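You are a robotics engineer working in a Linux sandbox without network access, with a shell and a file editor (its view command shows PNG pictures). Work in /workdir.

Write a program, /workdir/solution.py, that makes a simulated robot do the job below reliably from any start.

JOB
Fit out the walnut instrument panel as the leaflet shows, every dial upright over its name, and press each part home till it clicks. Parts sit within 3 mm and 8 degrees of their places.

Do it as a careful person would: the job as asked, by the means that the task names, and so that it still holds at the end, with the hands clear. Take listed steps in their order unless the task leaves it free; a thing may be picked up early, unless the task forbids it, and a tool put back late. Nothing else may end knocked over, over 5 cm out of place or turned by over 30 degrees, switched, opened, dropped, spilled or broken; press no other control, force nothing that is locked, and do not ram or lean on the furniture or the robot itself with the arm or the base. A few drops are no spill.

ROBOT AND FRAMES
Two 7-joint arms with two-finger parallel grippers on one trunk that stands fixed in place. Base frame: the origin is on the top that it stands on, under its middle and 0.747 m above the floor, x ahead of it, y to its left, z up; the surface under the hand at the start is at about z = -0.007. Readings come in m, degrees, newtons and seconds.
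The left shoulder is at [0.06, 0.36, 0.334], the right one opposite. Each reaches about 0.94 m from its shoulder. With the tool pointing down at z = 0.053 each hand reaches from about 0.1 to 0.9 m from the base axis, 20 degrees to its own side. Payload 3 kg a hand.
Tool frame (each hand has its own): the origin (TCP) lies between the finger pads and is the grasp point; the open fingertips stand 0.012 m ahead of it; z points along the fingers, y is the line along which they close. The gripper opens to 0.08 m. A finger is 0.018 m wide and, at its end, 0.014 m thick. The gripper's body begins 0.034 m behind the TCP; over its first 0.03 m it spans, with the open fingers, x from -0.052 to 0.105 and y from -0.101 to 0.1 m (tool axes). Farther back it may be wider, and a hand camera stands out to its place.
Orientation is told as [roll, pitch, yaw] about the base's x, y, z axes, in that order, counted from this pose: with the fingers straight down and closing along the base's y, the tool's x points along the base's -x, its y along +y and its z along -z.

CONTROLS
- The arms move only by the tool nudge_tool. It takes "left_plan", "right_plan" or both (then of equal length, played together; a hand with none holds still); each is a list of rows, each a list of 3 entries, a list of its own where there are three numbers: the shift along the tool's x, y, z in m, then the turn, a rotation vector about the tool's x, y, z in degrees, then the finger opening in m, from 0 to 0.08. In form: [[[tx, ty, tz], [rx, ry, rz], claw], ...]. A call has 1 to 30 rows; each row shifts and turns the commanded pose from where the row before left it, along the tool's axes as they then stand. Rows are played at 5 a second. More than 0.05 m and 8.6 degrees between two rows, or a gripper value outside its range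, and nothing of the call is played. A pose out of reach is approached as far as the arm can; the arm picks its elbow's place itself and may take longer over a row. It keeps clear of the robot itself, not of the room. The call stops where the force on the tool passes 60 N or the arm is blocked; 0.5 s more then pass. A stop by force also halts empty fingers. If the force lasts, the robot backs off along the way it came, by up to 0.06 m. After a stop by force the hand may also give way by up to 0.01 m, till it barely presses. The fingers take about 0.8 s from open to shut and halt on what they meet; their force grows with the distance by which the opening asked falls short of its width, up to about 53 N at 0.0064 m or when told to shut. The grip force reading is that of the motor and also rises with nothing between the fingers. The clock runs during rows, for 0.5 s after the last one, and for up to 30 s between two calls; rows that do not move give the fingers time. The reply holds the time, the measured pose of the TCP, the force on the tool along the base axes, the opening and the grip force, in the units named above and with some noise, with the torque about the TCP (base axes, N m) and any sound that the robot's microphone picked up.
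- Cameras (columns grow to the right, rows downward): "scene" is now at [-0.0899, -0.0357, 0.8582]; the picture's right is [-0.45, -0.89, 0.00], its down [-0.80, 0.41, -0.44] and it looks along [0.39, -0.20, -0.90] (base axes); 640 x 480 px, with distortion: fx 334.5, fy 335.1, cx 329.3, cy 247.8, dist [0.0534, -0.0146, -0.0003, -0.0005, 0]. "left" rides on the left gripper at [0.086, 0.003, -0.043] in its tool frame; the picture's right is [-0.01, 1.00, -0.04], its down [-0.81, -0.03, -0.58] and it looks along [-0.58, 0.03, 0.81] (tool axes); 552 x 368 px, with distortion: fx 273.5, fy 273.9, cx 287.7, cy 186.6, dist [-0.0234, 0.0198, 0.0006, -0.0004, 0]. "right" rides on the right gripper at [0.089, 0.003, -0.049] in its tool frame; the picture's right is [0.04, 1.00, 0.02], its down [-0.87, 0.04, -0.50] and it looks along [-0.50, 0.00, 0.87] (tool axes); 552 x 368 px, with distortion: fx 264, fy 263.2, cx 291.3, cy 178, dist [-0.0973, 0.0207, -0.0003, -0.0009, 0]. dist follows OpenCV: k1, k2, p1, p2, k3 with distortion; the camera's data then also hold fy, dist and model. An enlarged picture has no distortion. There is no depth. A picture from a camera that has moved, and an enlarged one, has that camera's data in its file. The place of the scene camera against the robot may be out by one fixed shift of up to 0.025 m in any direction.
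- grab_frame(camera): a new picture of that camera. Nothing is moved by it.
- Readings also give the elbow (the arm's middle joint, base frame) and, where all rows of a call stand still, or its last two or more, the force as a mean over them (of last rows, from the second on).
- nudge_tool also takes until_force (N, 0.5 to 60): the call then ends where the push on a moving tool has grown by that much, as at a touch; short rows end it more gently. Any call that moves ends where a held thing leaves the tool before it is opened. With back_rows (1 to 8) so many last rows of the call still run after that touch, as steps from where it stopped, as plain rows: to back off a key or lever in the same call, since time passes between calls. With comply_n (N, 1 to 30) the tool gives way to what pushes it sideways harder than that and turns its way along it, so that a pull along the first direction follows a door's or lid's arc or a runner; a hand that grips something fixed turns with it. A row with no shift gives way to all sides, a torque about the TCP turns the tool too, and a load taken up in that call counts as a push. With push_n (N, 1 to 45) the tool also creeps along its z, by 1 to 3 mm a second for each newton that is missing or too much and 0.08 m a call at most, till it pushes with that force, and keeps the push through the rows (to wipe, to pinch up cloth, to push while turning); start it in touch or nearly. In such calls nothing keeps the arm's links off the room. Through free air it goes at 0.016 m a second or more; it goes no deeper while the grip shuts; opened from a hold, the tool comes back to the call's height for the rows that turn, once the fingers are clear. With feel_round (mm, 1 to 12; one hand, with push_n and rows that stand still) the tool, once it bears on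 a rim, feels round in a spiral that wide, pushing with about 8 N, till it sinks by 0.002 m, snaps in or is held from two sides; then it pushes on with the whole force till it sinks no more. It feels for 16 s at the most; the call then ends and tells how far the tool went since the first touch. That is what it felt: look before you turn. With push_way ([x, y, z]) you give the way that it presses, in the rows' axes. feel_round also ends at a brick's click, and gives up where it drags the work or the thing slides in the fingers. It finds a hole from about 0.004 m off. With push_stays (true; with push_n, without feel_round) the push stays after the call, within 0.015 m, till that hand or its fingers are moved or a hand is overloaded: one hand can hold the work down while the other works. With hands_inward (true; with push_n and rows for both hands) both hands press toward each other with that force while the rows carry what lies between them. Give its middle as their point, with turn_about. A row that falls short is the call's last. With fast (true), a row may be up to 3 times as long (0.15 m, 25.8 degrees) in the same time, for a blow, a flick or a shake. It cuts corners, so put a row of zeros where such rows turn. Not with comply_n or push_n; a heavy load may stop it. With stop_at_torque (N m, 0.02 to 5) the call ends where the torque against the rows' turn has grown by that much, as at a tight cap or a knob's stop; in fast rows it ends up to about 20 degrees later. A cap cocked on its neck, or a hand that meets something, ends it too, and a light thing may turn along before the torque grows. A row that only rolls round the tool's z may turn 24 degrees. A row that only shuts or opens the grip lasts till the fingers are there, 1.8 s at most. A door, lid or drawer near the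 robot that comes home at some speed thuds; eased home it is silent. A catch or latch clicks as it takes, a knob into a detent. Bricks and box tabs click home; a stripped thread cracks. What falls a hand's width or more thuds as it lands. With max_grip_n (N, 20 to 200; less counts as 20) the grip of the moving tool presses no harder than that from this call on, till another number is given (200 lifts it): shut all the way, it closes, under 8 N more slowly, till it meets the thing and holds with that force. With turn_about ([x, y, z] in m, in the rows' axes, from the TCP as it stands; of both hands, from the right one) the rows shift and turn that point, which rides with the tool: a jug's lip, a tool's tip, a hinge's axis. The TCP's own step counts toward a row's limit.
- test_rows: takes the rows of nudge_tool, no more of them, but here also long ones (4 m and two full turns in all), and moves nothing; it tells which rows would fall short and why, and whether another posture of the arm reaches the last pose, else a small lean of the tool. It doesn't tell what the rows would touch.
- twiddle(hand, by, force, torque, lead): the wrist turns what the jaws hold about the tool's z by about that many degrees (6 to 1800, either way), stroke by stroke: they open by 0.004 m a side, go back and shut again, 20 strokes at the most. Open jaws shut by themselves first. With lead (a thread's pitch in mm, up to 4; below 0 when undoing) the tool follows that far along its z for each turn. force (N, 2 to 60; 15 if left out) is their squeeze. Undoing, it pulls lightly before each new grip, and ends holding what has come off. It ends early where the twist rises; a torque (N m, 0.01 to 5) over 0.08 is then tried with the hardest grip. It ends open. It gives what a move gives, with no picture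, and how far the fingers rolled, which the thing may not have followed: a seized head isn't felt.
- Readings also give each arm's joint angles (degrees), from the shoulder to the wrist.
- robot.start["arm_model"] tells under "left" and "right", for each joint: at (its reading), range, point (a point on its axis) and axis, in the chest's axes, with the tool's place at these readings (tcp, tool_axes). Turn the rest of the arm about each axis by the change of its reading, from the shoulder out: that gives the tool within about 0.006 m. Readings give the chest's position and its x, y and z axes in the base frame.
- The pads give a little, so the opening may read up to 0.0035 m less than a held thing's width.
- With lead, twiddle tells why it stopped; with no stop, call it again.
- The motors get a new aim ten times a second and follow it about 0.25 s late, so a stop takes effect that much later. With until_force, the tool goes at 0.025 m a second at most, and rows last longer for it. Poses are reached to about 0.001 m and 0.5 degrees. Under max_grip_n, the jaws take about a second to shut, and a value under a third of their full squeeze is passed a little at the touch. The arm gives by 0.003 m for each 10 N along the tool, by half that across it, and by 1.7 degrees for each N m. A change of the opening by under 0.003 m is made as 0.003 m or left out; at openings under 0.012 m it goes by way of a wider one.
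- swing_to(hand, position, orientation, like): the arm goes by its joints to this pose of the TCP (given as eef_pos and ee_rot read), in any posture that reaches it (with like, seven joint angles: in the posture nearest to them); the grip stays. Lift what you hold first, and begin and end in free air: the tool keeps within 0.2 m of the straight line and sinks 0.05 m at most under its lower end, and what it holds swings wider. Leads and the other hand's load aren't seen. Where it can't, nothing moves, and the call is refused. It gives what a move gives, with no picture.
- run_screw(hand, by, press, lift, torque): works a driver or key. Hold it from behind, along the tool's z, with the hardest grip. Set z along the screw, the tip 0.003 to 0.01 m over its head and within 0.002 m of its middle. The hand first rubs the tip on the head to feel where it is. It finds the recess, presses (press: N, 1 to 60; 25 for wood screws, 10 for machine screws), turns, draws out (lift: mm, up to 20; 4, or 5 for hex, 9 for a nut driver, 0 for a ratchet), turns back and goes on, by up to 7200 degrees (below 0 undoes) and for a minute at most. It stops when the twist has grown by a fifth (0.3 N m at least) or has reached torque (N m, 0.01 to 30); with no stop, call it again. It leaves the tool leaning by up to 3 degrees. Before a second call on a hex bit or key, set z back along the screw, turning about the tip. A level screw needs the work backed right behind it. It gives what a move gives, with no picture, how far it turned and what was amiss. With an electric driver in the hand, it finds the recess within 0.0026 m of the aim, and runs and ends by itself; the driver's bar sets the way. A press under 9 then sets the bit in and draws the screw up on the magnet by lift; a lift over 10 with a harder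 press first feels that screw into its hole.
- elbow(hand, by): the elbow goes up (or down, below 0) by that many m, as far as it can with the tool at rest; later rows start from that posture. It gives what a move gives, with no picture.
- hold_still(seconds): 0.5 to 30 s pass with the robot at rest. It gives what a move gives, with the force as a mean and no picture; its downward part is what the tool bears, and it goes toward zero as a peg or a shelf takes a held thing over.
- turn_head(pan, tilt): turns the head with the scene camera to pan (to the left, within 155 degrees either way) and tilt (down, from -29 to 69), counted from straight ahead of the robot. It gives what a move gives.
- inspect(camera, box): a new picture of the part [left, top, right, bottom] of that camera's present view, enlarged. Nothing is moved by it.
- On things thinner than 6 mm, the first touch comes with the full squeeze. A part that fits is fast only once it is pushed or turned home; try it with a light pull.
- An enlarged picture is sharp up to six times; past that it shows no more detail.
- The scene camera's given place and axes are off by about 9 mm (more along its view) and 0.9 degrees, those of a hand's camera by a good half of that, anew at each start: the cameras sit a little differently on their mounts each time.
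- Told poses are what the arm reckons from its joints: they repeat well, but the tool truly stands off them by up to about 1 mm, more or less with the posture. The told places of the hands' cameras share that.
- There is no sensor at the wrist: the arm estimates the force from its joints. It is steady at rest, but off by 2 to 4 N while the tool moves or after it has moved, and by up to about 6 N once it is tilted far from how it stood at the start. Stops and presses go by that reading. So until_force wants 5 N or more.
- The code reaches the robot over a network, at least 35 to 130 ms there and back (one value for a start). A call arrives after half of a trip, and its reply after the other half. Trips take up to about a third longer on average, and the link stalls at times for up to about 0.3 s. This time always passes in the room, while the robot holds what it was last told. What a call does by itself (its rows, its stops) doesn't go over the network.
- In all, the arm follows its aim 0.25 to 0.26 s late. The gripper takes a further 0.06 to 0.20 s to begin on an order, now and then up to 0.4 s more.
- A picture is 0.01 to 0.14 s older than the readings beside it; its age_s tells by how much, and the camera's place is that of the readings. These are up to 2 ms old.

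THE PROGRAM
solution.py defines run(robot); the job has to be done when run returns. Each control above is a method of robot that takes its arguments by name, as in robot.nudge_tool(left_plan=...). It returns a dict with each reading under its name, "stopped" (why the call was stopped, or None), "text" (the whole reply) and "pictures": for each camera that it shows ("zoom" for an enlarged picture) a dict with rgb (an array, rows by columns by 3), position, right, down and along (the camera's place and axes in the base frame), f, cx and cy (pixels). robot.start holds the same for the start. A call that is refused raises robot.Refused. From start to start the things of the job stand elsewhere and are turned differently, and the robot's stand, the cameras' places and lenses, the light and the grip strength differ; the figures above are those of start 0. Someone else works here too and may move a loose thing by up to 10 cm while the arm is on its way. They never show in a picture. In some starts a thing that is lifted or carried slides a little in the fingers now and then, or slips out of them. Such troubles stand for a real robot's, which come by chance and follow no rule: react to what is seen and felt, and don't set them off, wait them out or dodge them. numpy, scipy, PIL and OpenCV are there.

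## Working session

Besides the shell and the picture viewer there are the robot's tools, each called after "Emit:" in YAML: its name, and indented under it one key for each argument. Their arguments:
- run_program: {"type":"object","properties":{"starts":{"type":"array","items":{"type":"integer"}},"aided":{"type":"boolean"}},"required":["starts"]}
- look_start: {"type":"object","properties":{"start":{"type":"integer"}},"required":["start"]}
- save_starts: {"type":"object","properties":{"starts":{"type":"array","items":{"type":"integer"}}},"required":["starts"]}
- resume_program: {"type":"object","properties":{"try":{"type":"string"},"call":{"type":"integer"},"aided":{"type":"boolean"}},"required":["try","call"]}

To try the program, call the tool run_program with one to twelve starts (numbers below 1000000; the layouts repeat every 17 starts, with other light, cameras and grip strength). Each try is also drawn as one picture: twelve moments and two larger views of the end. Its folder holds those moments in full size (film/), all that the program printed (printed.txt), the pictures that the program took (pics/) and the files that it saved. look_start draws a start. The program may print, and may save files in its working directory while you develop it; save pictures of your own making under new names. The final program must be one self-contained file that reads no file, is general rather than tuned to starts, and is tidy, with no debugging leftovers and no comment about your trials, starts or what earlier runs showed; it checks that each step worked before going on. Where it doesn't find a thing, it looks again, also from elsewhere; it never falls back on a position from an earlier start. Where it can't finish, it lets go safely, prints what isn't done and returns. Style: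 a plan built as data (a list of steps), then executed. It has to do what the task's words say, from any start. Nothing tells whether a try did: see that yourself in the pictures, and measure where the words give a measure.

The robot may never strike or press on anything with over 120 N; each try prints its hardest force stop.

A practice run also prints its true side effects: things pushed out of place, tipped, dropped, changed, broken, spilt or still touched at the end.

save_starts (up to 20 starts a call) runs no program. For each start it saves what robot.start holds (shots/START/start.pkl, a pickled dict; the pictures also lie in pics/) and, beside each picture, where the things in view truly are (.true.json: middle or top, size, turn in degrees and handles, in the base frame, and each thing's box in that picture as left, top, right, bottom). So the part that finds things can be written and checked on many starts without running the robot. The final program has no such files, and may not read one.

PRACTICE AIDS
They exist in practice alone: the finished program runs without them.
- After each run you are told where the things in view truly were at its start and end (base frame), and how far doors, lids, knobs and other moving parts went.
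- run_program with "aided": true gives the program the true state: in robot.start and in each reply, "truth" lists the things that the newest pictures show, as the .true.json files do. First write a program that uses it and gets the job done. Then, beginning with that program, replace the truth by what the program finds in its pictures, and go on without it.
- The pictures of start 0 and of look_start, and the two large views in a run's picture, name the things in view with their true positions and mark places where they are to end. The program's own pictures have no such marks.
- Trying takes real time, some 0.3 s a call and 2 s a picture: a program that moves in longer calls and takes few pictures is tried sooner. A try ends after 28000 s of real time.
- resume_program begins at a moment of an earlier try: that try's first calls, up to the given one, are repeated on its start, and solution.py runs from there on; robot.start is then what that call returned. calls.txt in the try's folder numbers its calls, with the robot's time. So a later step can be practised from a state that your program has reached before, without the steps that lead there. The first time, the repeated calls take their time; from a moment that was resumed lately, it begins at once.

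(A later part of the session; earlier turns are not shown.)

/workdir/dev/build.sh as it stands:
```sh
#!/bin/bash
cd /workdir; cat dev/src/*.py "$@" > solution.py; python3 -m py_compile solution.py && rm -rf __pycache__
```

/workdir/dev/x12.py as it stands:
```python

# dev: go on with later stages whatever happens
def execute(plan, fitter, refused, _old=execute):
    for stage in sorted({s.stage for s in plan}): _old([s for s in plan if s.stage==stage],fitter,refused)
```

```bash
cd /workdir && cat dev/src/10_view.py dev/src/40_room.py; cat dev/lib.py
```

```text
# ---------------------------------------------------------------- pictures

def look_up(image, pixels):
    """Bilinear samples of an image at an array of (column, row) places."""
    flat = np.clip(pixels.reshape(-1, 2), -1e4, 1e4).astype(np.float32)
    padded = np.vstack([flat, np.zeros((512 - len(flat) % 512, 2), np.float32)]).reshape(-1, 512, 2)
    values = cv2.remap(image, padded, None, cv2.INTER_LINEAR, borderMode=cv2.BORDER_REPLICATE)
    return values.reshape(-1, *image.shape[2:])[:len(flat)].reshape(pixels.shape[:-1] + image.shape[2:])


class Lens:
    """A hand camera at one pose. `mount` is the measured error of its told place (shift, turn)."""

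    def __init__(self, picture, mount):
        self.told_position = np.array(picture["position"], float)
        told = np.column_stack([picture["right"], picture["down"], picture["along"]])
        self.told_axes = Rotation.from_matrix(told).as_matrix()
        self.focal = np.array([picture["f"], picture.get("fy", picture["f"])])
        self.middle = np.array([picture["cx"], picture["cy"]])
        self.distortion = np.array(picture.get("dist", np.zeros(5)), float)
        self.size = np.array(picture["rgb"].shape[1::-1])
        self.correct(mount)

    def correct(self, mount):
        self.position = self.told_position + self.told_axes @ mount[:3]
        self.axes = self.told_axes @ turn_about(mount[3:])

    def distort(self, plain):
        k1, k2, p1, p2, k3 = self.distortion
        x, y = plain[..., 0], plain[..., 1]
        r2 = np.minimum(x * x + y * y, 2.5)
        gain = 1 + r2 * (k1 + r2 * (k2 + r2 * k3))
        return np.stack([x * gain + 2 * p1 * x * y + p2 * (r2 + 2 * x * x),
                         y * gain + 2 * p2 * x * y + p1 * (r2 + 2 * y * y)], -1)

    def project(self, points):
        local = (points - self.position) @ self.axes
        plain = local[..., :2] / np.maximum(local[..., 2:], 1e-4)
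        return (self.distort(plain) if self.distortion.any() else plain) * self.focal + self.middle

    def rays(self, pixels):
        """Directions through pixels, scaled to one metre along the camera's axis."""
        seen = (pixels - self.middle) / self.focal
        plain = seen
        for _ in range(12 if self.distortion.any() else 0):
            plain = plain + seen - self.distort(plain)
        return np.concatenate([plain, np.ones_like(plain[..., :1])], -1) @ self.axes.T

    def on_level(self, pixels, height):
        rays = self.rays(pixels)
        return self.position + rays * (height - self.position[2]) / rays[..., 2:]

    def pixel_size(self, point):
        return float((point - self.position) @ self.axes[:, 2] / self.focal[0])


class View(Lens):
    """A picture together with its camera and the state of the hand that took it."""

    def __init__(self, picture, mount, hand, tool, opening):
        super().__init__(picture, mount)
        self.rgb, self.hand, self.tool, self.opening = picture["rgb"], hand, tool, opening

    def past_fingers(self, directions):
        position, axes = self.tool
        eye, rays = (self.position - position) @ axes, directions @ axes
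        crossing = eye + rays * (eye[0] - 0.01) / np.maximum(-rays[..., :1], 1e-6)
        return (crossing[..., 2] > 0.017) | (np.abs(crossing[..., 1]) < 0.38 * self.opening - 0.003)

    def frames(self, points, margin=3):
        pixels = self.project(points)
        return ((pixels > margin) & (pixels < self.size - 1 - margin)).all(-1)

    def shows(self, points, margin=3):
        between = np.abs((points - self.tool[0]) @ self.tool[1][:, 1]) < self.opening / 2
        return self.frames(points, margin) & (between | self.past_fingers(points - self.position))

    def smooth(self, blur):
        return cv2.GaussianBlur(self.rgb.astype(np.float32), (0, 0), blur)

    def colours(self, points, blur=0.5):
        return look_up(self.smooth(blur), self.project(points))


def circle(radius, height=0.0, count=48):
    """An outline: rows of a point and the direction of the line there."""
    angle = np.linspace(0, 2 * np.pi, count, endpoint=False)
    c, s, zero = np.cos(angle), np.sin(angle), np.zeros(count)
    return np.column_stack([radius * c, radius * s, zero + height, -s, c, zero])


def rectangle(width, length, height=0.0, count=12):
    along = np.linspace(-0.38, 0.38, count)
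    rows = [[t * width, side * length, height, 1, 0, 0] for side in (-0.5, 0.5) for t in along]
    rows += [[side * width, t * length, height, 0, 1, 0] for side in (-0.5, 0.5) for t in along]
    return np.array(rows)


def placed(outline, origin, axes, scale):
    """An outline given in nominal millimetres, set into the room."""
    return np.hstack([origin + outline[:, :3] @ axes.T * scale * MM, outline[:, 3:] @ axes.T])


class Edges:
    """Finds outlines in a view by the steps of colour along them."""

    def __init__(self, view, blur=1.0):
        self.view = view
        self.image = view.smooth(blur)

    def drawn(self, outline):
        """The pixels of an outline and their normals."""
        pixels = self.view.project(outline[..., :3])
        along = unit(self.view.project(outline[..., :3] + 1e-4 * outline[..., 3:]) - pixels)
        return pixels, along[..., ::-1] * [1, -1]

    def strength(self, pixels, normals):
        step = look_up(self.image, pixels + normals) - look_up(self.image, pixels - normals)
        return np.linalg.norm(step, axis=-1)

    def support(self, pixels, normals):
        """How well a line lies on edges, from 0 to 1."""
        power = self.strength(pixels, normals) ** 2
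        return (power / (power + 12.0 ** 2)).mean(-1)

    def slide(self, outline, reach):
        """The shift in pixels that lays the outline best on edges, and how well it lies (0 to 1)."""
        pixels, normals = self.drawn(outline)
        steps = np.arange(-np.ceil(reach), np.ceil(reach) + 1)
        shifts = np.stack(np.meshgrid(steps, steps), -1).reshape(-1, 1, 2)
        scores = self.support(pixels + shifts, normals)
        return shifts[scores.argmax(), 0], float(scores.max())

    def nearest(self, pixels, normals, reach):
        """Per point: how far along its normal the nearest clear edge lies, and a weight for it."""
        steps = np.arange(-reach, reach + 0.01, 0.5)
        profile = self.strength(pixels[:, None] + steps[:, None] * normals[:, None], normals[:, None])
        left, mid, right = profile[:, :-4], profile[:, 2:-2], profile[:, 4:]
        peaks = (mid >= profile[:, 1:-3]) & (mid > profile[:, 3:-1]) & (2 * mid > left + right)
        merit = peaks * mid ** 2 / (mid ** 2 + 12.0 ** 2) * np.exp(-(steps[2:-2] / reach) ** 2)
        at = np.arange(len(pixels)), merit.argmax(1)
        bend = np.maximum(2 * mid[at] - left[at] - right[at], 1e-6)
        return steps[2:-2][at[1]] + np.clip((right[at] - left[at]) / (2 * bend), -0.5, 0.5), merit[at]

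    def centre(self, outline, middle, reach):
        """The pixel at which the middle of a closed outline is seen, and the share of it found."""
        shift, _ = self.slide(outline, reach)
        pixels, normals = self.drawn(outline)
        normals = normals * np.sign(((pixels - pixels.mean(0)) * normals).sum(1))[:, None]
        offsets, weights = self.nearest(pixels + shift, normals, 3.5)
        design = np.column_stack([normals, np.ones(len(normals))])
        fit = np.zeros(3)
        for spread in (1.5, 0.8, 0.5, 0.5):
            trust = np.sqrt(weights) / (1 + ((offsets - design @ fit) / spread) ** 2)
            fit = np.linalg.lstsq(design * trust[:, None], offsets * trust, rcond=1e-2)[0]
        share = np.mean((weights > 0.2) & (np.abs(offsets - design @ fit) < 0.8))
        return self.view.project(middle) + shift + fit[:2], float(share)


# ---------------------------------------------------------------- free room
# A body is an array of points; it stands for their outline from above, filled up to the highest of them.

WALL = 0.425        # metres behind the middle of the panel
TALLEST = 0.3       # nothing on the bench is taller


def shoulder_bodies(limbs):
    """The arms' columns and the plates that they stand on."""
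    outline = np.vstack([arc(0.074, 0.1, 0, 60, 5), [0, 0.1, 0.1], [-0.16, 0.1, 0.1]])
    plate = corners(0.22, 0.19, 0) - [0.01, 0, 0]
    return [body for limb in limbs
            for body in (limb.shoulder + np.vstack([outline, outline * [1, -1, 1]]), limb.shoulder * [1, 1, 0] + plate)]


def panel_bodies(panel):
    """The panel, its stand and the wall behind them."""
    bodies = [corners(*PANEL_SIZE, 0), corners(466, 146, 0), corners(486, 198, 10 - PANEL_HEIGHT),
              corners(3000, 600, 1000, 300 + WALL / panel.scale / MM)]
    bodies += [corners(22, 24, 9, 39.5) + [u, 0, 0] for u in (-222.5, 222.5)]
    bodies += [arc(3, KNOB.mouth) + [*seat, 0] for seat in KNOB_SEATS]
    return [panel.at(*body.T) for body in bodies]


def leaflet_plane(points, panel):
    """The pose of the sheet that leans behind the panel (x along its foot, y up its face), and the points on it."""
    u, v, w = panel.local(points).T
    behind = points[(np.abs(u) < 300) & (v > 100) & (v < 380) & (w > -10)]
    if len(behind) < 100:
        raise Trouble("the leaflet cannot be made out")
    trials = np.random.default_rng(0).choice(behind, (300, 3))
    normals = unit(np.cross(trials[:, 1] - trials[:, 0], trials[:, 2] - trials[:, 0]))
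    close = np.abs(behind @ normals.T - (trials[:, 0] * normals).sum(1)) < 0.004
    sheet = behind[close[:, np.argmax(close.sum(0) * (np.abs(normals @ turn_z(panel.yaw)[:, 1]) > 0.5))]]
    middle = sheet.mean(0)
    normal = np.linalg.svd(sheet - middle, full_matrices=False)[2][2]
    normal = normal * np.sign(normal[2])
    along = unit(np.cross(UP, normal))
    slope = np.cross(normal, along)
    return (middle - slope * (middle[2] - panel.table) / slope[2], np.column_stack([along, slope, normal])), sheet


def leaflet_bodies(points, views, panel):
    """The leaflet as a flight of steps; its sides lie where the white of the paper ends."""
    pose, sheet = leaflet_plane(points, panel)
    sides = []
    for rough, inward in zip(np.percentile(moved(sheet, inverted(pose))[:, 0], [1, 99]), (1, -1)):
        strip = level_grid((rough - 0.03, rough + 0.03), (0.03, 0.17), 0, MM)
        grid = moved(strip, pose)
        steps = sum(np.gradient(np.log(view.colours(grid).mean(-1) + 25), axis=0) * view.shows(grid) for view in views)
        sides.append(strip[np.argmax(inward * steps.sum(1)), 0, 0] - inward * 2 * MM)
    length = np.ptp(sides) / np.sqrt(2) + 0.01
    back = moved(np.array([[x, length, -0.01] for x in sides]), pose) * [1, 1, 0]
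    return [np.vstack([moved(np.array([[x, y, 2 * MM] for x in sides]), pose), back]) for y in np.arange(0, length, 0.004)]


def clutter_bodies(points, known):
    """Posts for those of the points that belong to none of the known bodies."""
    posts = np.unique(points[points[:, 2] < TALLEST].round(2), axis=0).tolist()
    for body in known:
        hull = cv2.convexHull(body[:, :2].astype(np.float32))
        posts = [post for post in posts if cv2.pointPolygonTest(hull, post[:2], True) < -0.03]
    return [post + arc(0.018, 0.02, count=8) for post in posts]


class Room:
    """How high things stand over each spot of the bench, once for each of a series of margins round them."""

    CORNER, SPACING, SHAPE = np.array([-0.3, -1.3]), 0.002, (750, 1300)
    WIDENINGS = (3, 3, 5, 5, 9)                     # these add up to margins of 2, 4, 8, 12 and 20 mm
    CROWDING = (np.inf, 3.0, 1.5, 0.6, 0.25)        # what it costs to come within each of them

    def __init__(self, floor, bodies):
        heights = np.full(self.SHAPE, floor, np.float32)
        for body in sorted(bodies, key=lambda body: body[:, 2].max()):
            hull = cv2.convexHull(((body[:, :2] - self.CORNER) / self.SPACING).astype(np.float32))
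            fill(heights, hull[:, 0, ::-1], float(body[:, 2].max()))
        self.bare = heights <= floor + MM
        self.layers = []
        for size in self.WIDENINGS:
            heights = cv2.dilate(heights, cv2.getStructuringElement(cv2.MORPH_ELLIPSE, (size, size)))
            self.layers.append(heights.ravel())

    def cells(self, points):
        return np.ravel_multi_index(np.round((points[:, :2] - self.CORNER) / self.SPACING).astype(int).T, self.SHAPE, mode="clip")

    def gaps(self, points):
        """How far each point is from the nearest thing, as seen from above."""
        return cv2.distanceTransform(self.bare.astype(np.uint8), cv2.DIST_L2, 5).ravel()[self.cells(points)] * self.SPACING

    def depths(self, points):
        """For each margin: how far the points would have to rise to be clear."""
        cells = self.cells(points)
        return np.array([(layer[cells] - points[:, 2]).max() for layer in self.layers])

    def crowding(self, points):
        return float(np.max(self.CROWDING, where=self.depths(points) > 0, initial=0))

    def lift(self, points):
        """How far the points should rise to pass by, with room to spare where that is cheap."""
        depths = self.depths(points) + 0.018
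        return max(depths[1], min(depths[-1], depths[1] + 0.15), 0)


def level_route(limb, start, goal):
    """Poses from start to goal that keep off the arm's own shoulder and turn the way the wrist allows."""
    ends = np.array([limb.flange(pose) - limb.shoulder for pose in (start, goal)])[:, :2]
    angles = np.array([tool_angles(pose[1]) for pose in (start, goal)])
    easy = -45 * np.sign(limb.shoulder[1])
    angles[:, 0] = easy + wrap(angles[:, 0] - bearing(ends) - easy)
    count = int(max(np.linalg.norm(ends[1] - ends[0]) / 0.015, np.ptp(angles, axis=0).max() / 6)) + 2
    radii = np.minimum(np.linalg.norm(ends, axis=1), 0.36)
    poses = []
    for share in np.linspace(0, 1, count):
        blend = np.array([1 - share, share])
        spot = blend @ ends
        spot = unit(spot) * max(np.linalg.norm(spot), blend @ radii)
        yaw, pitch, roll = blend @ angles
        axes = tool_axes(yaw + bearing(spot), pitch, roll)
        position = np.r_[limb.shoulder[:2] + spot + limb.length * axes[:2, 2], blend @ [start[0][2], goal[0][2]]]
        poses.append((position, axes))
    return poses


def arched(poses, lifts):
    """The poses raised into one arch that gives each at least its lift."""
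    heights = np.array([pose[0][2] for pose in poses])
    needed = ndimage.maximum_filter1d(np.where(np.array(lifts) > 0, heights + lifts, 0), 5)
    needed = np.maximum(needed, heights)
    arch = np.minimum(np.maximum.accumulate(needed), np.maximum.accumulate(needed[::-1])[::-1])
    return [raised(pose, lift) for pose, lift in zip(poses, arch - heights)]


import glob,pickle,json,os,time,sys
for _f in sorted(glob.glob('/workdir/dev/src/*.py')): exec(compile(open(_f).read(),_f,'exec'))
np.set_printoptions(precision=4,suppress=True,linewidth=170)
def load(f): return pickle.load(open(f,'rb'))
def put(name,im): cv2.imwrite(f'/workdir/v/{name}.png',np.clip(im,0,255).astype(np.uint8)[...,::-1] if im.ndim==3 else np.clip(im,0,255).astype(np.uint8))
def tile(ims,cols):
    H=max(i.shape[0] for i in ims); W=max(i.shape[1] for i in ims)
    M=np.zeros((H*-(-len(ims)//cols),W*cols,3),np.uint8)
    for k,i in enumerate(ims): M[k//cols*H:k//cols*H+i.shape[0],k%cols*W:k%cols*W+i.shape[1]]=np.clip(i if i.ndim==3 else i[...,None],0,255)
    return M
def mk(d):
    v=View.__new__(View); v.__dict__.update(d); return v
def last(): return sorted(glob.glob('/workdir/runs/*'))[-1]
def truth(L):
    T={}
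    for f in glob.glob('/workdir/shots/*/pics/*.true.json'):
        if int(f.split('/')[3])%17==L%17:
            for t in json.load(open(f))['things']:
                if not any(k[0]==t['name'] and np.linalg.norm(np.array(k[1])-t['centre'])<0.004 for k in T): T[(t['name'],tuple(t['centre']))]=t
    return list(T.values())
def survey(L):
    d=load(glob.glob(f'/workdir/runs/01[123]_start{L}/survey.pkl')[0])
    for k in ('top','cal'): d[k]=[mk(v) for v in d[k]]
    for k in ('wide','near'): d[k]={h:[mk(v) for v in vs] for h,vs in d[k].items()}
    c=f'/workdir/v/cal{L}.pkl'
    if not os.path.exists(c):
        panel=Panel(**d['panel']); mounts={h:np.zeros(6) for h in HANDS}; log=[]
        high=d['cal'][0:3]+d['cal'][9:12]
        for doubt in (0.02,0.006,0.002):
            panel,n=adjust(panel,mounts,high+(sum(d['near'].values(),[]) if doubt<0.01 else []),doubt); log.append(list(n.values()))
        m0={h:m.copy() for h,m in mounts.items()}; p0=panel
        for doubt in (0.004,0.0015):
            panel,n=adjust(panel,mounts,d['cal']+sum(d['near'].values(),[]),doubt); log.append(list(n.values()))
        print(L,log,'d',((panel.origin-p0.origin)*1000).round(1),[((mounts[h]-m0[h])[:3]*1000).round(1).tolist() for h in HANDS])
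        pickle.dump((panel.__dict__,mounts),open(c,'wb'))
    p,d['mounts']=load(c); d['panel']=Panel(**p)
    for v in d['top']+d['cal']+sum(d['wide'].values(),[])+sum(d['near'].values(),[]): v.correct(d['mounts'][v.hand])
    return d
def ortho(views,grid):
    acc=0;w=0
    for v in views:
        k=v.shows(grid)*np.exp(-np.sum((grid-v.position)[...,:2]**2,-1)/0.005)+1e-30*0
        acc=acc+v.colours(grid)*k[...,None]; w=w+k
    return acc/np.maximum(w,1e-200)[...,None]
def sub(f,a,b,n=1):
    f='/workdir/dev/src/'+f; s=open(f).read(); assert a in s,(f,a); open(f,'w').write(s.replace(a,b,n))
def draw(v,pieces,pose,s,size=360,pad=25,k=2,gain=1.3,other=None):
    im=cv2.resize(np.clip(v.rgb*gain,0,255).astype(np.uint8),None,fx=k,fy=k,interpolation=cv2.INTER_CUBIC)
    for ps,col in ([(other,(0,255,255))] if other else [])+[(pose,(255,0,255))]:
        q=(v.project(visible_outline(pieces,ps,s,v)[:,:3])+.5)*k-.5
        for p in q: cv2.circle(im,tuple(np.round(p*16).astype(int)),20,col,-1,cv2.LINE_AA,4)
    a=np.maximum(q.min(0)-pad,0).astype(int); b=(q.max(0)+pad).astype(int)
    im=im[a[1]:b[1],a[0]:b[0]][::-1,::-1]
    f=size/max(im.shape[:2]); return cv2.resize(im,None,fx=f,fy=f,interpolation=cv2.INTER_AREA)
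def stream(f):
    o=[];f=open(f,'rb')
    while True:
        try:o.append(pickle.load(f))
        except Exception:return o
```

```bash
cd /workdir && grep -c "_capped" dev/log.py && dev/build.sh dev/log.py dev/x12.py
```

```text
2
```

Emit:
run_program:
  starts: [44,45,46,47,48,49,50]
  aided: true

```text
start 44: the program ran to its end; ended at 884 s after 500 calls; force stops 0; side effects: none; picture: runs/041_start44/film.png
truly, at the start (base frame, m): cream choke pull middle [0.572, 0.07, 0.022], turned 1.0 degrees; fuel gauge middle [0.35, 0.193, 0.011], turned -88.0 degrees; oil gauge middle [0.192, 0.155, 0.014], turned -123.0 degrees; dash clock middle [0.214, 0.078, 0.018], turned -101.0 degrees; water gauge middle [0.312, 0.079, 0.012], turned -105.0 degrees; volt gauge middle [0.465, 0.101, 0.016], turned -50.0 degrees; green warning jewel middle [0.214, -0.532, 0.015], turned -105.0 degrees; red warning jewel middle [0.189, -0.481, 0.015], turned 81.0 degrees; blue warning jewel middle [0.203, -0.573, 0.015], turned -105.0 degrees; yellow warning jewel middle [0.178, -0.522, 0.015], turned -105.0 degrees; orange warning jewel middle [0.167, -0.563, 0.015], turned -156.0 degrees; green warning jewel middle [0.226, -0.491, 0.015], turned 53.0 degrees; black dash rocker middle [0.374, -0.462, 0.007], turned -110.0 degrees; red dash rocker middle [0.352, -0.561, 0.007], turned -48.0 degrees; black dash rocker middle [0.384, -0.614, 0.007], turned -85.0 degrees; black dash rocker middle [0.435, -0.508, 0.007], turned -98.0 degrees
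truly, at the end (base frame, m): cream choke pull middle [0.256, -0.211, 0.059], turned 1.0 degrees; fuel gauge middle [0.333, -0.058, 0.048], turned -84.0 degrees; oil gauge middle [0.341, -0.13, 0.045], turned -82.0 degrees; dash clock middle [0.349, -0.201, 0.041], turned -83.0 degrees; water gauge middle [0.357, -0.272, 0.047], turned -83.0 degrees; volt gauge middle [0.365, -0.344, 0.043], turned -83.0 degrees; green warning jewel middle [0.318, -0.385, 0.055], turned -63.0 degrees; red warning jewel middle [0.287, -0.1, 0.055], turned 141.0 degrees; blue warning jewel middle [0.295, -0.171, 0.055], turned -64.0 degrees; yellow warning jewel middle [0.303, -0.242, 0.055], turned -59.0 degrees; orange warning jewel middle [0.31, -0.314, 0.055], turned -142.0 degrees; green warning jewel middle [0.279, -0.028, 0.055], turned 53.0 degrees; black dash rocker middle [0.268, -0.318, 0.055], turned -84.0 degrees; red dash rocker middle [0.25, -0.158, 0.055], turned -84.0 degrees; black dash rocker middle [0.262, -0.265, 0.055], turned -83.0 degrees; black dash rocker middle [0.245, -0.104, 0.055], turned -84.0 degrees
Put off: fit the red jewel in seat 2 of its row: no hand can bring the red jewel to its seat.
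Put off: fit the black rocker in seat 4 of its row: no hand can bring the black rocker to its seat.
Put off: fit the black rocker in seat 4 of its row: no hand can bring the black rocker to its seat.
Put off: fit the knob in seat 2 of its row: no hand can bring the knob to its seat.

start 45: the program ran to its end; ended at 851 s after 486 calls; force stops 0; side effects: none; picture: runs/041_start45/film.png
truly, at the start (base frame, m): cream choke pull middle [0.611, -0.03, 0.028], turned 34.0 degrees; fuel gauge middle [0.467, 0.028, 0.016], turned -49.0 degrees; oil gauge middle [0.42, 0.126, 0.02], turned -85.0 degrees; volt gauge middle [0.382, 0.003, 0.022], turned -52.0 degrees; green warning jewel middle [0.226, -0.659, 0.021], turned 173.0 degrees; red warning jewel middle [0.179, -0.609, 0.021], turned -158.0 degrees; blue warning jewel middle [0.169, -0.648, 0.021], turned -178.0 degrees; yellow warning jewel middle [0.252, -0.694, 0.021], turned 79.0 degrees; orange warning jewel middle [0.196, -0.682, 0.021], turned -74.0 degrees; green warning jewel middle [0.222, -0.717, 0.021], turned -152.0 degrees; black dash rocker middle [0.338, -0.57, 0.013], turned -109.0 degrees; red dash rocker middle [0.418, -0.572, 0.013], turned -102.0 degrees; black dash rocker middle [0.404, -0.698, 0.013], turned -109.0 degrees; black dash rocker middle [0.48, -0.59, 0.013], turned -78.0 degrees; chrome choke ferrule middle [0.58, 0.026, 0.031], turned 51.0 degrees; fluted dash knob middle [0.527, -0.517, 0.005], turned -101.0 degrees
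truly, at the end (base frame, m): cream choke pull middle [0.274, -0.286, 0.065], turned -3.0 degrees; fuel gauge middle [0.37, -0.14, 0.055], turned -91.0 degrees; oil gauge middle [0.37, -0.213, 0.051], turned -88.0 degrees; dash clock middle [0.37, -0.286, 0.047], turned -91.0 degrees; water gauge middle [0.37, -0.36, 0.053], turned -90.0 degrees; volt gauge middle [0.37, -0.433, 0.049], turned -91.0 degrees; green warning jewel middle [0.319, -0.469, 0.061], turned 158.0 degrees; red warning jewel middle [0.318, -0.177, 0.061], turned -85.0 degrees; blue warning jewel middle [0.318, -0.25, 0.061], turned -163.0 degrees; yellow warning jewel middle [0.318, -0.323, 0.061], turned 138.0 degrees; orange warning jewel middle [0.318, -0.396, 0.061], turned -90.0 degrees; green warning jewel middle [0.318, -0.104, 0.061], turned -121.0 degrees; black dash rocker middle [0.275, -0.396, 0.061], turned -90.0 degrees; red dash rocker middle [0.275, -0.232, 0.061], turned -90.0 degrees; black dash rocker middle [0.274, -0.177, 0.061], turned -90.0 degrees; black dash rocker middle [0.275, -0.341, 0.061], turned -90.0 degrees
Put off: fit the black rocker in seat 4 of its row: no hand can bring the black rocker to its seat.
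Put off: fit the choke pull in seat 1 of its row: no hand can bring the choke pull to its seat.
Put off: fit the choke pull in seat 1 of its row: no hand can bring the choke pull to its seat.

start 46: the program ran to its end; ended at 1193 s after 599 calls; force stops 0; side effects: none; picture: runs/041_start46/film.png
truly, at the start (base frame, m): cream choke pull middle [0.392, 0.41, 0.03], turned -53.0 degrees; fuel gauge middle [0.245, 0.402, 0.018], turned -61.0 degrees; oil gauge middle [0.484, 0.327, 0.022], turned -111.0 degrees; dash clock middle [0.257, 0.306, 0.026], turned -90.0 degrees; water gauge middle [0.498, 0.406, 0.02], turned -106.0 degrees; volt gauge middle [0.383, 0.304, 0.024], turned -65.0 degrees; green warning jewel middle [0.284, -0.409, 0.023], turned 162.0 degrees; red warning jewel middle [0.283, -0.313, 0.023], turned 134.0 degrees; blue warning jewel middle [0.283, -0.361, 0.023], turned 105.0 degrees; yellow warning jewel middle [0.241, -0.362, 0.023], turned 65.0 degrees; orange warning jewel middle [0.24, -0.313, 0.023], turned -121.0 degrees; green warning jewel middle [0.241, -0.41, 0.023], turned 174.0 degrees; black dash rocker middle [0.381, -0.293, 0.014], turned -65.0 degrees; red dash rocker middle [0.438, -0.38, 0.014], turned -70.0 degrees; black dash rocker middle [0.343, -0.403, 0.014], turned -73.0 degrees; black dash rocker middle [0.568, -0.245, 0.014], turned -90.0 degrees
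truly, at the end (base frame, m): cream choke pull middle [0.27, 0.01, 0.072], turned 7.0 degrees; fuel gauge middle [0.369, 0.176, 0.06], turned -89.0 degrees; oil gauge middle [0.373, 0.095, 0.056], turned -88.0 degrees; dash clock middle [0.376, 0.014, 0.052], turned -88.0 degrees; water gauge middle [0.379, -0.067, 0.058], turned -87.0 degrees; volt gauge middle [0.383, -0.148, 0.054], turned -91.0 degrees; green warning jewel middle [0.31, 0.215, 0.068], turned 133.0 degrees; red warning jewel middle [0.313, 0.133, 0.068], turned 10.0 degrees; blue warning jewel middle [0.317, 0.052, 0.068], turned 105.0 degrees; yellow warning jewel middle [0.32, -0.029, 0.068], turned 20.0 degrees; orange warning jewel middle [0.324, -0.11, 0.068], turned -151.0 degrees; green warning jewel middle [0.327, -0.191, 0.068], turned 158.0 degrees; black dash rocker middle [0.273, -0.051, 0.067], turned 93.0 degrees; red dash rocker middle [0.268, 0.071, 0.067], turned -88.0 degrees; black dash rocker middle [0.265, 0.131, 0.067], turned -88.0 degrees; black dash rocker middle [0.276, -0.112, 0.067], turned -87.0 degrees
Put off: fit the fuel gauge in seat 1 of its row: no hand can bring the fuel gauge to its seat.
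Put off: fit the clock in seat 3 of its row: no hand can bring the clock to its seat.
Put off: fit the red jewel in seat 2 of its row: no hand can bring the red jewel to its seat.
Put off: fit the yellow jewel in seat 4 of its row: no hand can bring the yellow jewel to its seat.
Put off: fit the orange jewel in seat 5 of its row: no hand can bring the orange jewel to its seat.
Put off: fit the green jewel in seat 6 of its row: no hand can bring the green jewel to its seat.

start 47: the program ran to its end; ended at 1022 s after 526 calls; force stops 0; side effects: none; picture: runs/041_start47/film.png
truly, at the start (base frame, m): cream choke pull middle [0.357, 0.117, 0.023], turned 3.0 degrees; fuel gauge middle [0.362, 0.265, 0.011], turned -62.0 degrees; oil gauge middle [0.479, 0.266, 0.015], turned -110.0 degrees; dash clock middle [0.276, 0.151, 0.019], turned -94.0 degrees; water gauge middle [0.197, 0.221, 0.013], turned -90.0 degrees; volt gauge middle [0.534, 0.099, 0.017], turned -74.0 degrees; green warning jewel middle [0.306, -0.527, 0.016], turned 179.0 degrees; red warning jewel middle [0.305, -0.629, 0.016], turned -72.0 degrees; blue warning jewel middle [0.343, -0.612, 0.016], turned 121.0 degrees; yellow warning jewel middle [0.286, -0.586, 0.016], turned -91.0 degrees; orange warning jewel middle [0.324, -0.569, 0.016], turned 145.0 degrees; green warning jewel middle [0.268, -0.543, 0.016], turned 52.0 degrees; black dash rocker middle [0.389, -0.467, 0.007], turned -71.0 degrees; red dash rocker middle [0.424, -0.574, 0.007], turned -124.0 degrees; black dash rocker middle [0.396, -0.521, 0.007], turned -88.0 degrees; black dash rocker middle [0.542, -0.454, 0.007], turned -111.0 degrees
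truly, at the end (base frame, m): cream choke pull middle [0.254, -0.18, 0.064], turned 18.0 degrees; fuel gauge middle [0.351, -0.019, 0.052], turned -88.0 degrees; oil gauge middle [0.354, -0.097, 0.048], turned -88.0 degrees; dash clock middle [0.357, -0.176, 0.044], turned -88.0 degrees; water gauge middle [0.36, -0.255, 0.05], turned -87.0 degrees; volt gauge middle [0.362, -0.333, 0.046], turned -88.0 degrees; green warning jewel middle [0.294, 0.019, 0.06], turned 179.0 degrees; red warning jewel middle [0.297, -0.06, 0.06], turned -72.0 degrees; blue warning jewel middle [0.3, -0.139, 0.06], turned 151.0 degrees; yellow warning jewel middle [0.302, -0.217, 0.06], turned -75.0 degrees; orange warning jewel middle [0.305, -0.296, 0.06], turned 160.0 degrees; green warning jewel middle [0.308, -0.374, 0.06], turned 67.0 degrees; black dash rocker middle [0.257, -0.238, 0.059], turned 91.0 degrees; red dash rocker middle [0.252, -0.121, 0.059], turned -89.0 degrees; black dash rocker middle [0.25, -0.062, 0.059], turned -89.0 degrees; black dash rocker middle [0.259, -0.297, 0.059], turned -88.0 degrees
Put off: fit the black rocker in seat 3 of its row: no hand can bring the black rocker to its seat.
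Put off: fit the black rocker in seat 4 of its row: no hand can bring the black rocker to its seat.
Put off: fit the black rocker in seat 4 of its row: no hand can bring the black rocker to its seat.
Put off: fit the knob in seat 2 of its row: no hand can bring the knob to its seat.

start 48: the program ran to its end; ended at 988 s after 538 calls; force stops 0; side effects: none; picture: runs/041_start48/film.png
truly, at the start (base frame, m): cream choke pull middle [0.308, 0.144, 0.03], turned 78.0 degrees; fuel gauge middle [0.551, 0.103, 0.018], turned -25.0 degrees; oil gauge middle [0.159, 0.139, 0.022], turned -89.0 degrees; dash clock middle [0.407, 0.116, 0.026], turned -82.0 degrees; water gauge middle [0.501, 0.237, 0.02], turned -116.0 degrees; volt gauge middle [0.355, 0.228, 0.024], turned -66.0 degrees; green warning jewel middle [0.237, -0.47, 0.023], turned -21.0 degrees; red warning jewel middle [0.263, -0.524, 0.023], turned 19.0 degrees; blue warning jewel middle [0.212, -0.556, 0.023], turned 9.0 degrees; yellow warning jewel middle [0.25, -0.567, 0.023], turned 162.0 degrees; orange warning jewel middle [0.225, -0.513, 0.023], turned 159.0 degrees; green warning jewel middle [0.275, -0.481, 0.023], turned 0.0 degrees; black dash rocker middle [0.435, -0.537, 0.014], turned 85.0 degrees; red dash rocker middle [0.44, -0.474, 0.014], turned 114.0 degrees; black dash rocker middle [0.389, -0.447, 0.014], turned -41.0 degrees; black dash rocker middle [0.643, -0.428, 0.014], turned -58.0 degrees
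truly, at the end (base frame, m): cream choke pull middle [0.296, -0.183, 0.069], turned 79.0 degrees; fuel gauge middle [0.376, -0.021, 0.058], turned -85.0 degrees; oil gauge middle [0.385, -0.096, 0.054], turned -84.0 degrees; dash clock middle [0.394, -0.171, 0.05], turned -84.0 degrees; water gauge middle [0.403, -0.247, 0.056], turned -82.0 degrees; volt gauge middle [0.412, -0.322, 0.052], turned -84.0 degrees; green warning jewel middle [0.363, -0.366, 0.065], turned 55.0 degrees; red warning jewel middle [0.327, -0.065, 0.065], turned 65.0 degrees; blue warning jewel middle [0.336, -0.14, 0.065], turned 38.0 degrees; yellow warning jewel middle [0.345, -0.215, 0.065], turned -168.0 degrees; orange warning jewel middle [0.354, -0.291, 0.065], turned -111.0 degrees; green warning jewel middle [0.318, 0.011, 0.065], turned 44.0 degrees; black dash rocker middle [0.282, -0.07, 0.064], turned 97.0 degrees; red dash rocker middle [0.289, -0.126, 0.064], turned 97.0 degrees; black dash rocker middle [0.303, -0.239, 0.064], turned -83.0 degrees; black dash rocker middle [0.641, -0.428, 0.014], turned -59.0 degrees
Put off: fit the black rocker in seat 4 of its row: no hand can bring the black rocker to its seat.
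Put off: fit the black rocker in seat 4 of its row: no hand can bring the black rocker to its seat.
Put off: fit the black rocker in seat 4 of its row: row 18 goes too far.
Put off: fit the black rocker in seat 4 of its row: row 18 goes too far.
Not done: fit the black rocker in seat 4 of its row.

start 49: the program ran to its end; ended at 1010 s after 524 calls; force stops 0; side effects: none; picture: runs/041_start49/film.png
truly, at the start (base frame, m): cream choke pull middle [0.44, 0.15, 0.029], turned -47.0 degrees; fuel gauge middle [0.337, 0.255, 0.016], turned -31.0 degrees; oil gauge middle [0.474, 0.288, 0.021], turned -98.0 degrees; volt gauge middle [0.358, 0.147, 0.023], turned -61.0 degrees; green warning jewel middle [0.257, -0.553, 0.022], turned 146.0 degrees; red warning jewel middle [0.241, -0.508, 0.022], turned -69.0 degrees; blue warning jewel middle [0.314, -0.584, 0.022], turned -21.0 degrees; yellow warning jewel middle [0.297, -0.539, 0.022], turned 53.0 degrees; orange warning jewel middle [0.281, -0.493, 0.022], turned 27.0 degrees; green warning jewel middle [0.273, -0.599, 0.022], turned 93.0 degrees; black dash rocker middle [0.41, -0.579, 0.013], turned 117.0 degrees; red dash rocker middle [0.478, -0.476, 0.013], turned 70.0 degrees; black dash rocker middle [0.377, -0.53, 0.013], turned -79.0 degrees; black dash rocker middle [0.426, -0.459, 0.013], turned -93.0 degrees; chrome choke ferrule middle [0.481, 0.163, 0.033], turned 25.0 degrees; fluted dash knob middle [0.587, -0.477, 0.005], turned -48.0 degrees
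truly, at the end (base frame, m): cream choke pull middle [0.25, -0.177, 0.072], turned -48.0 degrees; fuel gauge middle [0.35, -0.009, 0.06], turned -87.0 degrees; oil gauge middle [0.353, -0.091, 0.055], turned -86.0 degrees; dash clock middle [0.357, -0.173, 0.051], turned -88.0 degrees; water gauge middle [0.36, -0.255, 0.058], turned -87.0 degrees; volt gauge middle [0.363, -0.337, 0.053], turned -86.0 degrees; green warning jewel middle [0.307, -0.38, 0.067], turned 145.0 degrees; red warning jewel middle [0.294, -0.053, 0.067], turned -23.0 degrees; blue warning jewel middle [0.297, -0.134, 0.067], turned 23.0 degrees; yellow warning jewel middle [0.3, -0.216, 0.067], turned 52.0 degrees; orange warning jewel middle [0.303, -0.298, 0.067], turned 102.0 degrees; green warning jewel middle [0.29, 0.029, 0.067], turned 93.0 degrees; black dash rocker middle [0.253, -0.239, 0.067], turned 92.0 degrees; red dash rocker middle [0.248, -0.116, 0.067], turned 92.0 degrees; black dash rocker middle [0.255, -0.3, 0.067], turned -88.0 degrees; black dash rocker middle [0.245, -0.055, 0.067], turned -87.0 degrees
Put off: fit the red rocker in seat 2 of its row: no hand can bring the red rocker to its seat.
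Put off: fit the black rocker in seat 4 of its row: no hand can bring the black rocker to its seat.
Put off: fit the knob in seat 2 of its row: no hand can bring the knob to its seat.
Put off: fit the knob in seat 2 of its row: no hand can bring the knob to its seat.
Put off: fit the knob in seat 2 of its row: row 14 goes too far.
Put off: fit the knob in seat 2 of its row: row 14 goes too far.
Not done: fit the knob in seat 2 of its row.

start 50: the program ran to its end; ended at 1089 s after 584 calls; force stops 0; side effects: none; picture: runs/041_start50/film.png
truly, at the start (base frame, m): cream choke pull middle [0.514, 0.173, 0.032], turned -15.0 degrees; fuel gauge middle [0.476, 0.014, 0.02], turned -83.0 degrees; dash clock middle [0.252, 0.085, 0.028], turned -83.0 degrees; water gauge middle [0.378, 0.194, 0.022], turned -91.0 degrees; volt gauge middle [0.387, 0.068, 0.026], turned -75.0 degrees; green warning jewel middle [0.243, -0.526, 0.025], turned 6.0 degrees; red warning jewel middle [0.228, -0.618, 0.025], turned 110.0 degrees; blue warning jewel middle [0.236, -0.572, 0.025], turned -130.0 degrees; yellow warning jewel middle [0.187, -0.611, 0.025], turned 125.0 degrees; orange warning jewel middle [0.195, -0.565, 0.025], turned 55.0 degrees; green warning jewel middle [0.177, -0.515, 0.025], turned -167.0 degrees; black dash rocker middle [0.34, -0.485, 0.016], turned -78.0 degrees; red dash rocker middle [0.452, -0.42, 0.016], turned -79.0 degrees; black dash rocker middle [0.299, -0.652, 0.016], turned -91.0 degrees; black dash rocker middle [0.388, -0.575, 0.016], turned -110.0 degrees; chrome choke ferrule middle [0.508, 0.214, 0.036], turned 177.0 degrees
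truly, at the end (base frame, m): cream choke pull middle [0.24, -0.215, 0.072], turned -15.0 degrees; fuel gauge middle [0.348, -0.062, 0.061], turned -91.0 degrees; oil gauge middle [0.345, -0.14, 0.057], turned -91.0 degrees; dash clock middle [0.342, -0.219, 0.053], turned -92.0 degrees; water gauge middle [0.34, -0.297, 0.059], turned -92.0 degrees; volt gauge middle [0.337, -0.375, 0.055], turned -91.0 degrees; green warning jewel middle [0.294, -0.021, 0.068], turned 52.0 degrees; red warning jewel middle [0.291, -0.099, 0.068], turned 141.0 degrees; blue warning jewel middle [0.288, -0.178, 0.068], turned -115.0 degrees; yellow warning jewel middle [0.285, -0.256, 0.068], turned -144.0 degrees; orange warning jewel middle [0.283, -0.334, 0.068], turned 100.0 degrees; green warning jewel middle [0.28, -0.413, 0.068], turned -138.0 degrees; black dash rocker middle [0.236, -0.333, 0.068], turned -92.0 degrees; red dash rocker middle [0.242, -0.157, 0.068], turned -92.0 degrees; black dash rocker middle [0.238, -0.274, 0.068], turned -92.0 degrees; black dash rocker middle [0.245, -0.098, 0.068], turned -92.0 degrees
Put off: fit the red rocker in seat 2 of its row: no hand can bring the red rocker to its seat.
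Put off: fit the black rocker in seat 3 of its row: no hand can bring the black rocker to its seat.
Put off: fit the black rocker in seat 4 of its row: no hand can bring the black rocker to its seat.
Put off: fit the black rocker in seat 4 of its row: no hand can bring the black rocker to its seat.
Put off: fit the knob in seat 2 of its row: no hand can bring the knob to its seat.
```

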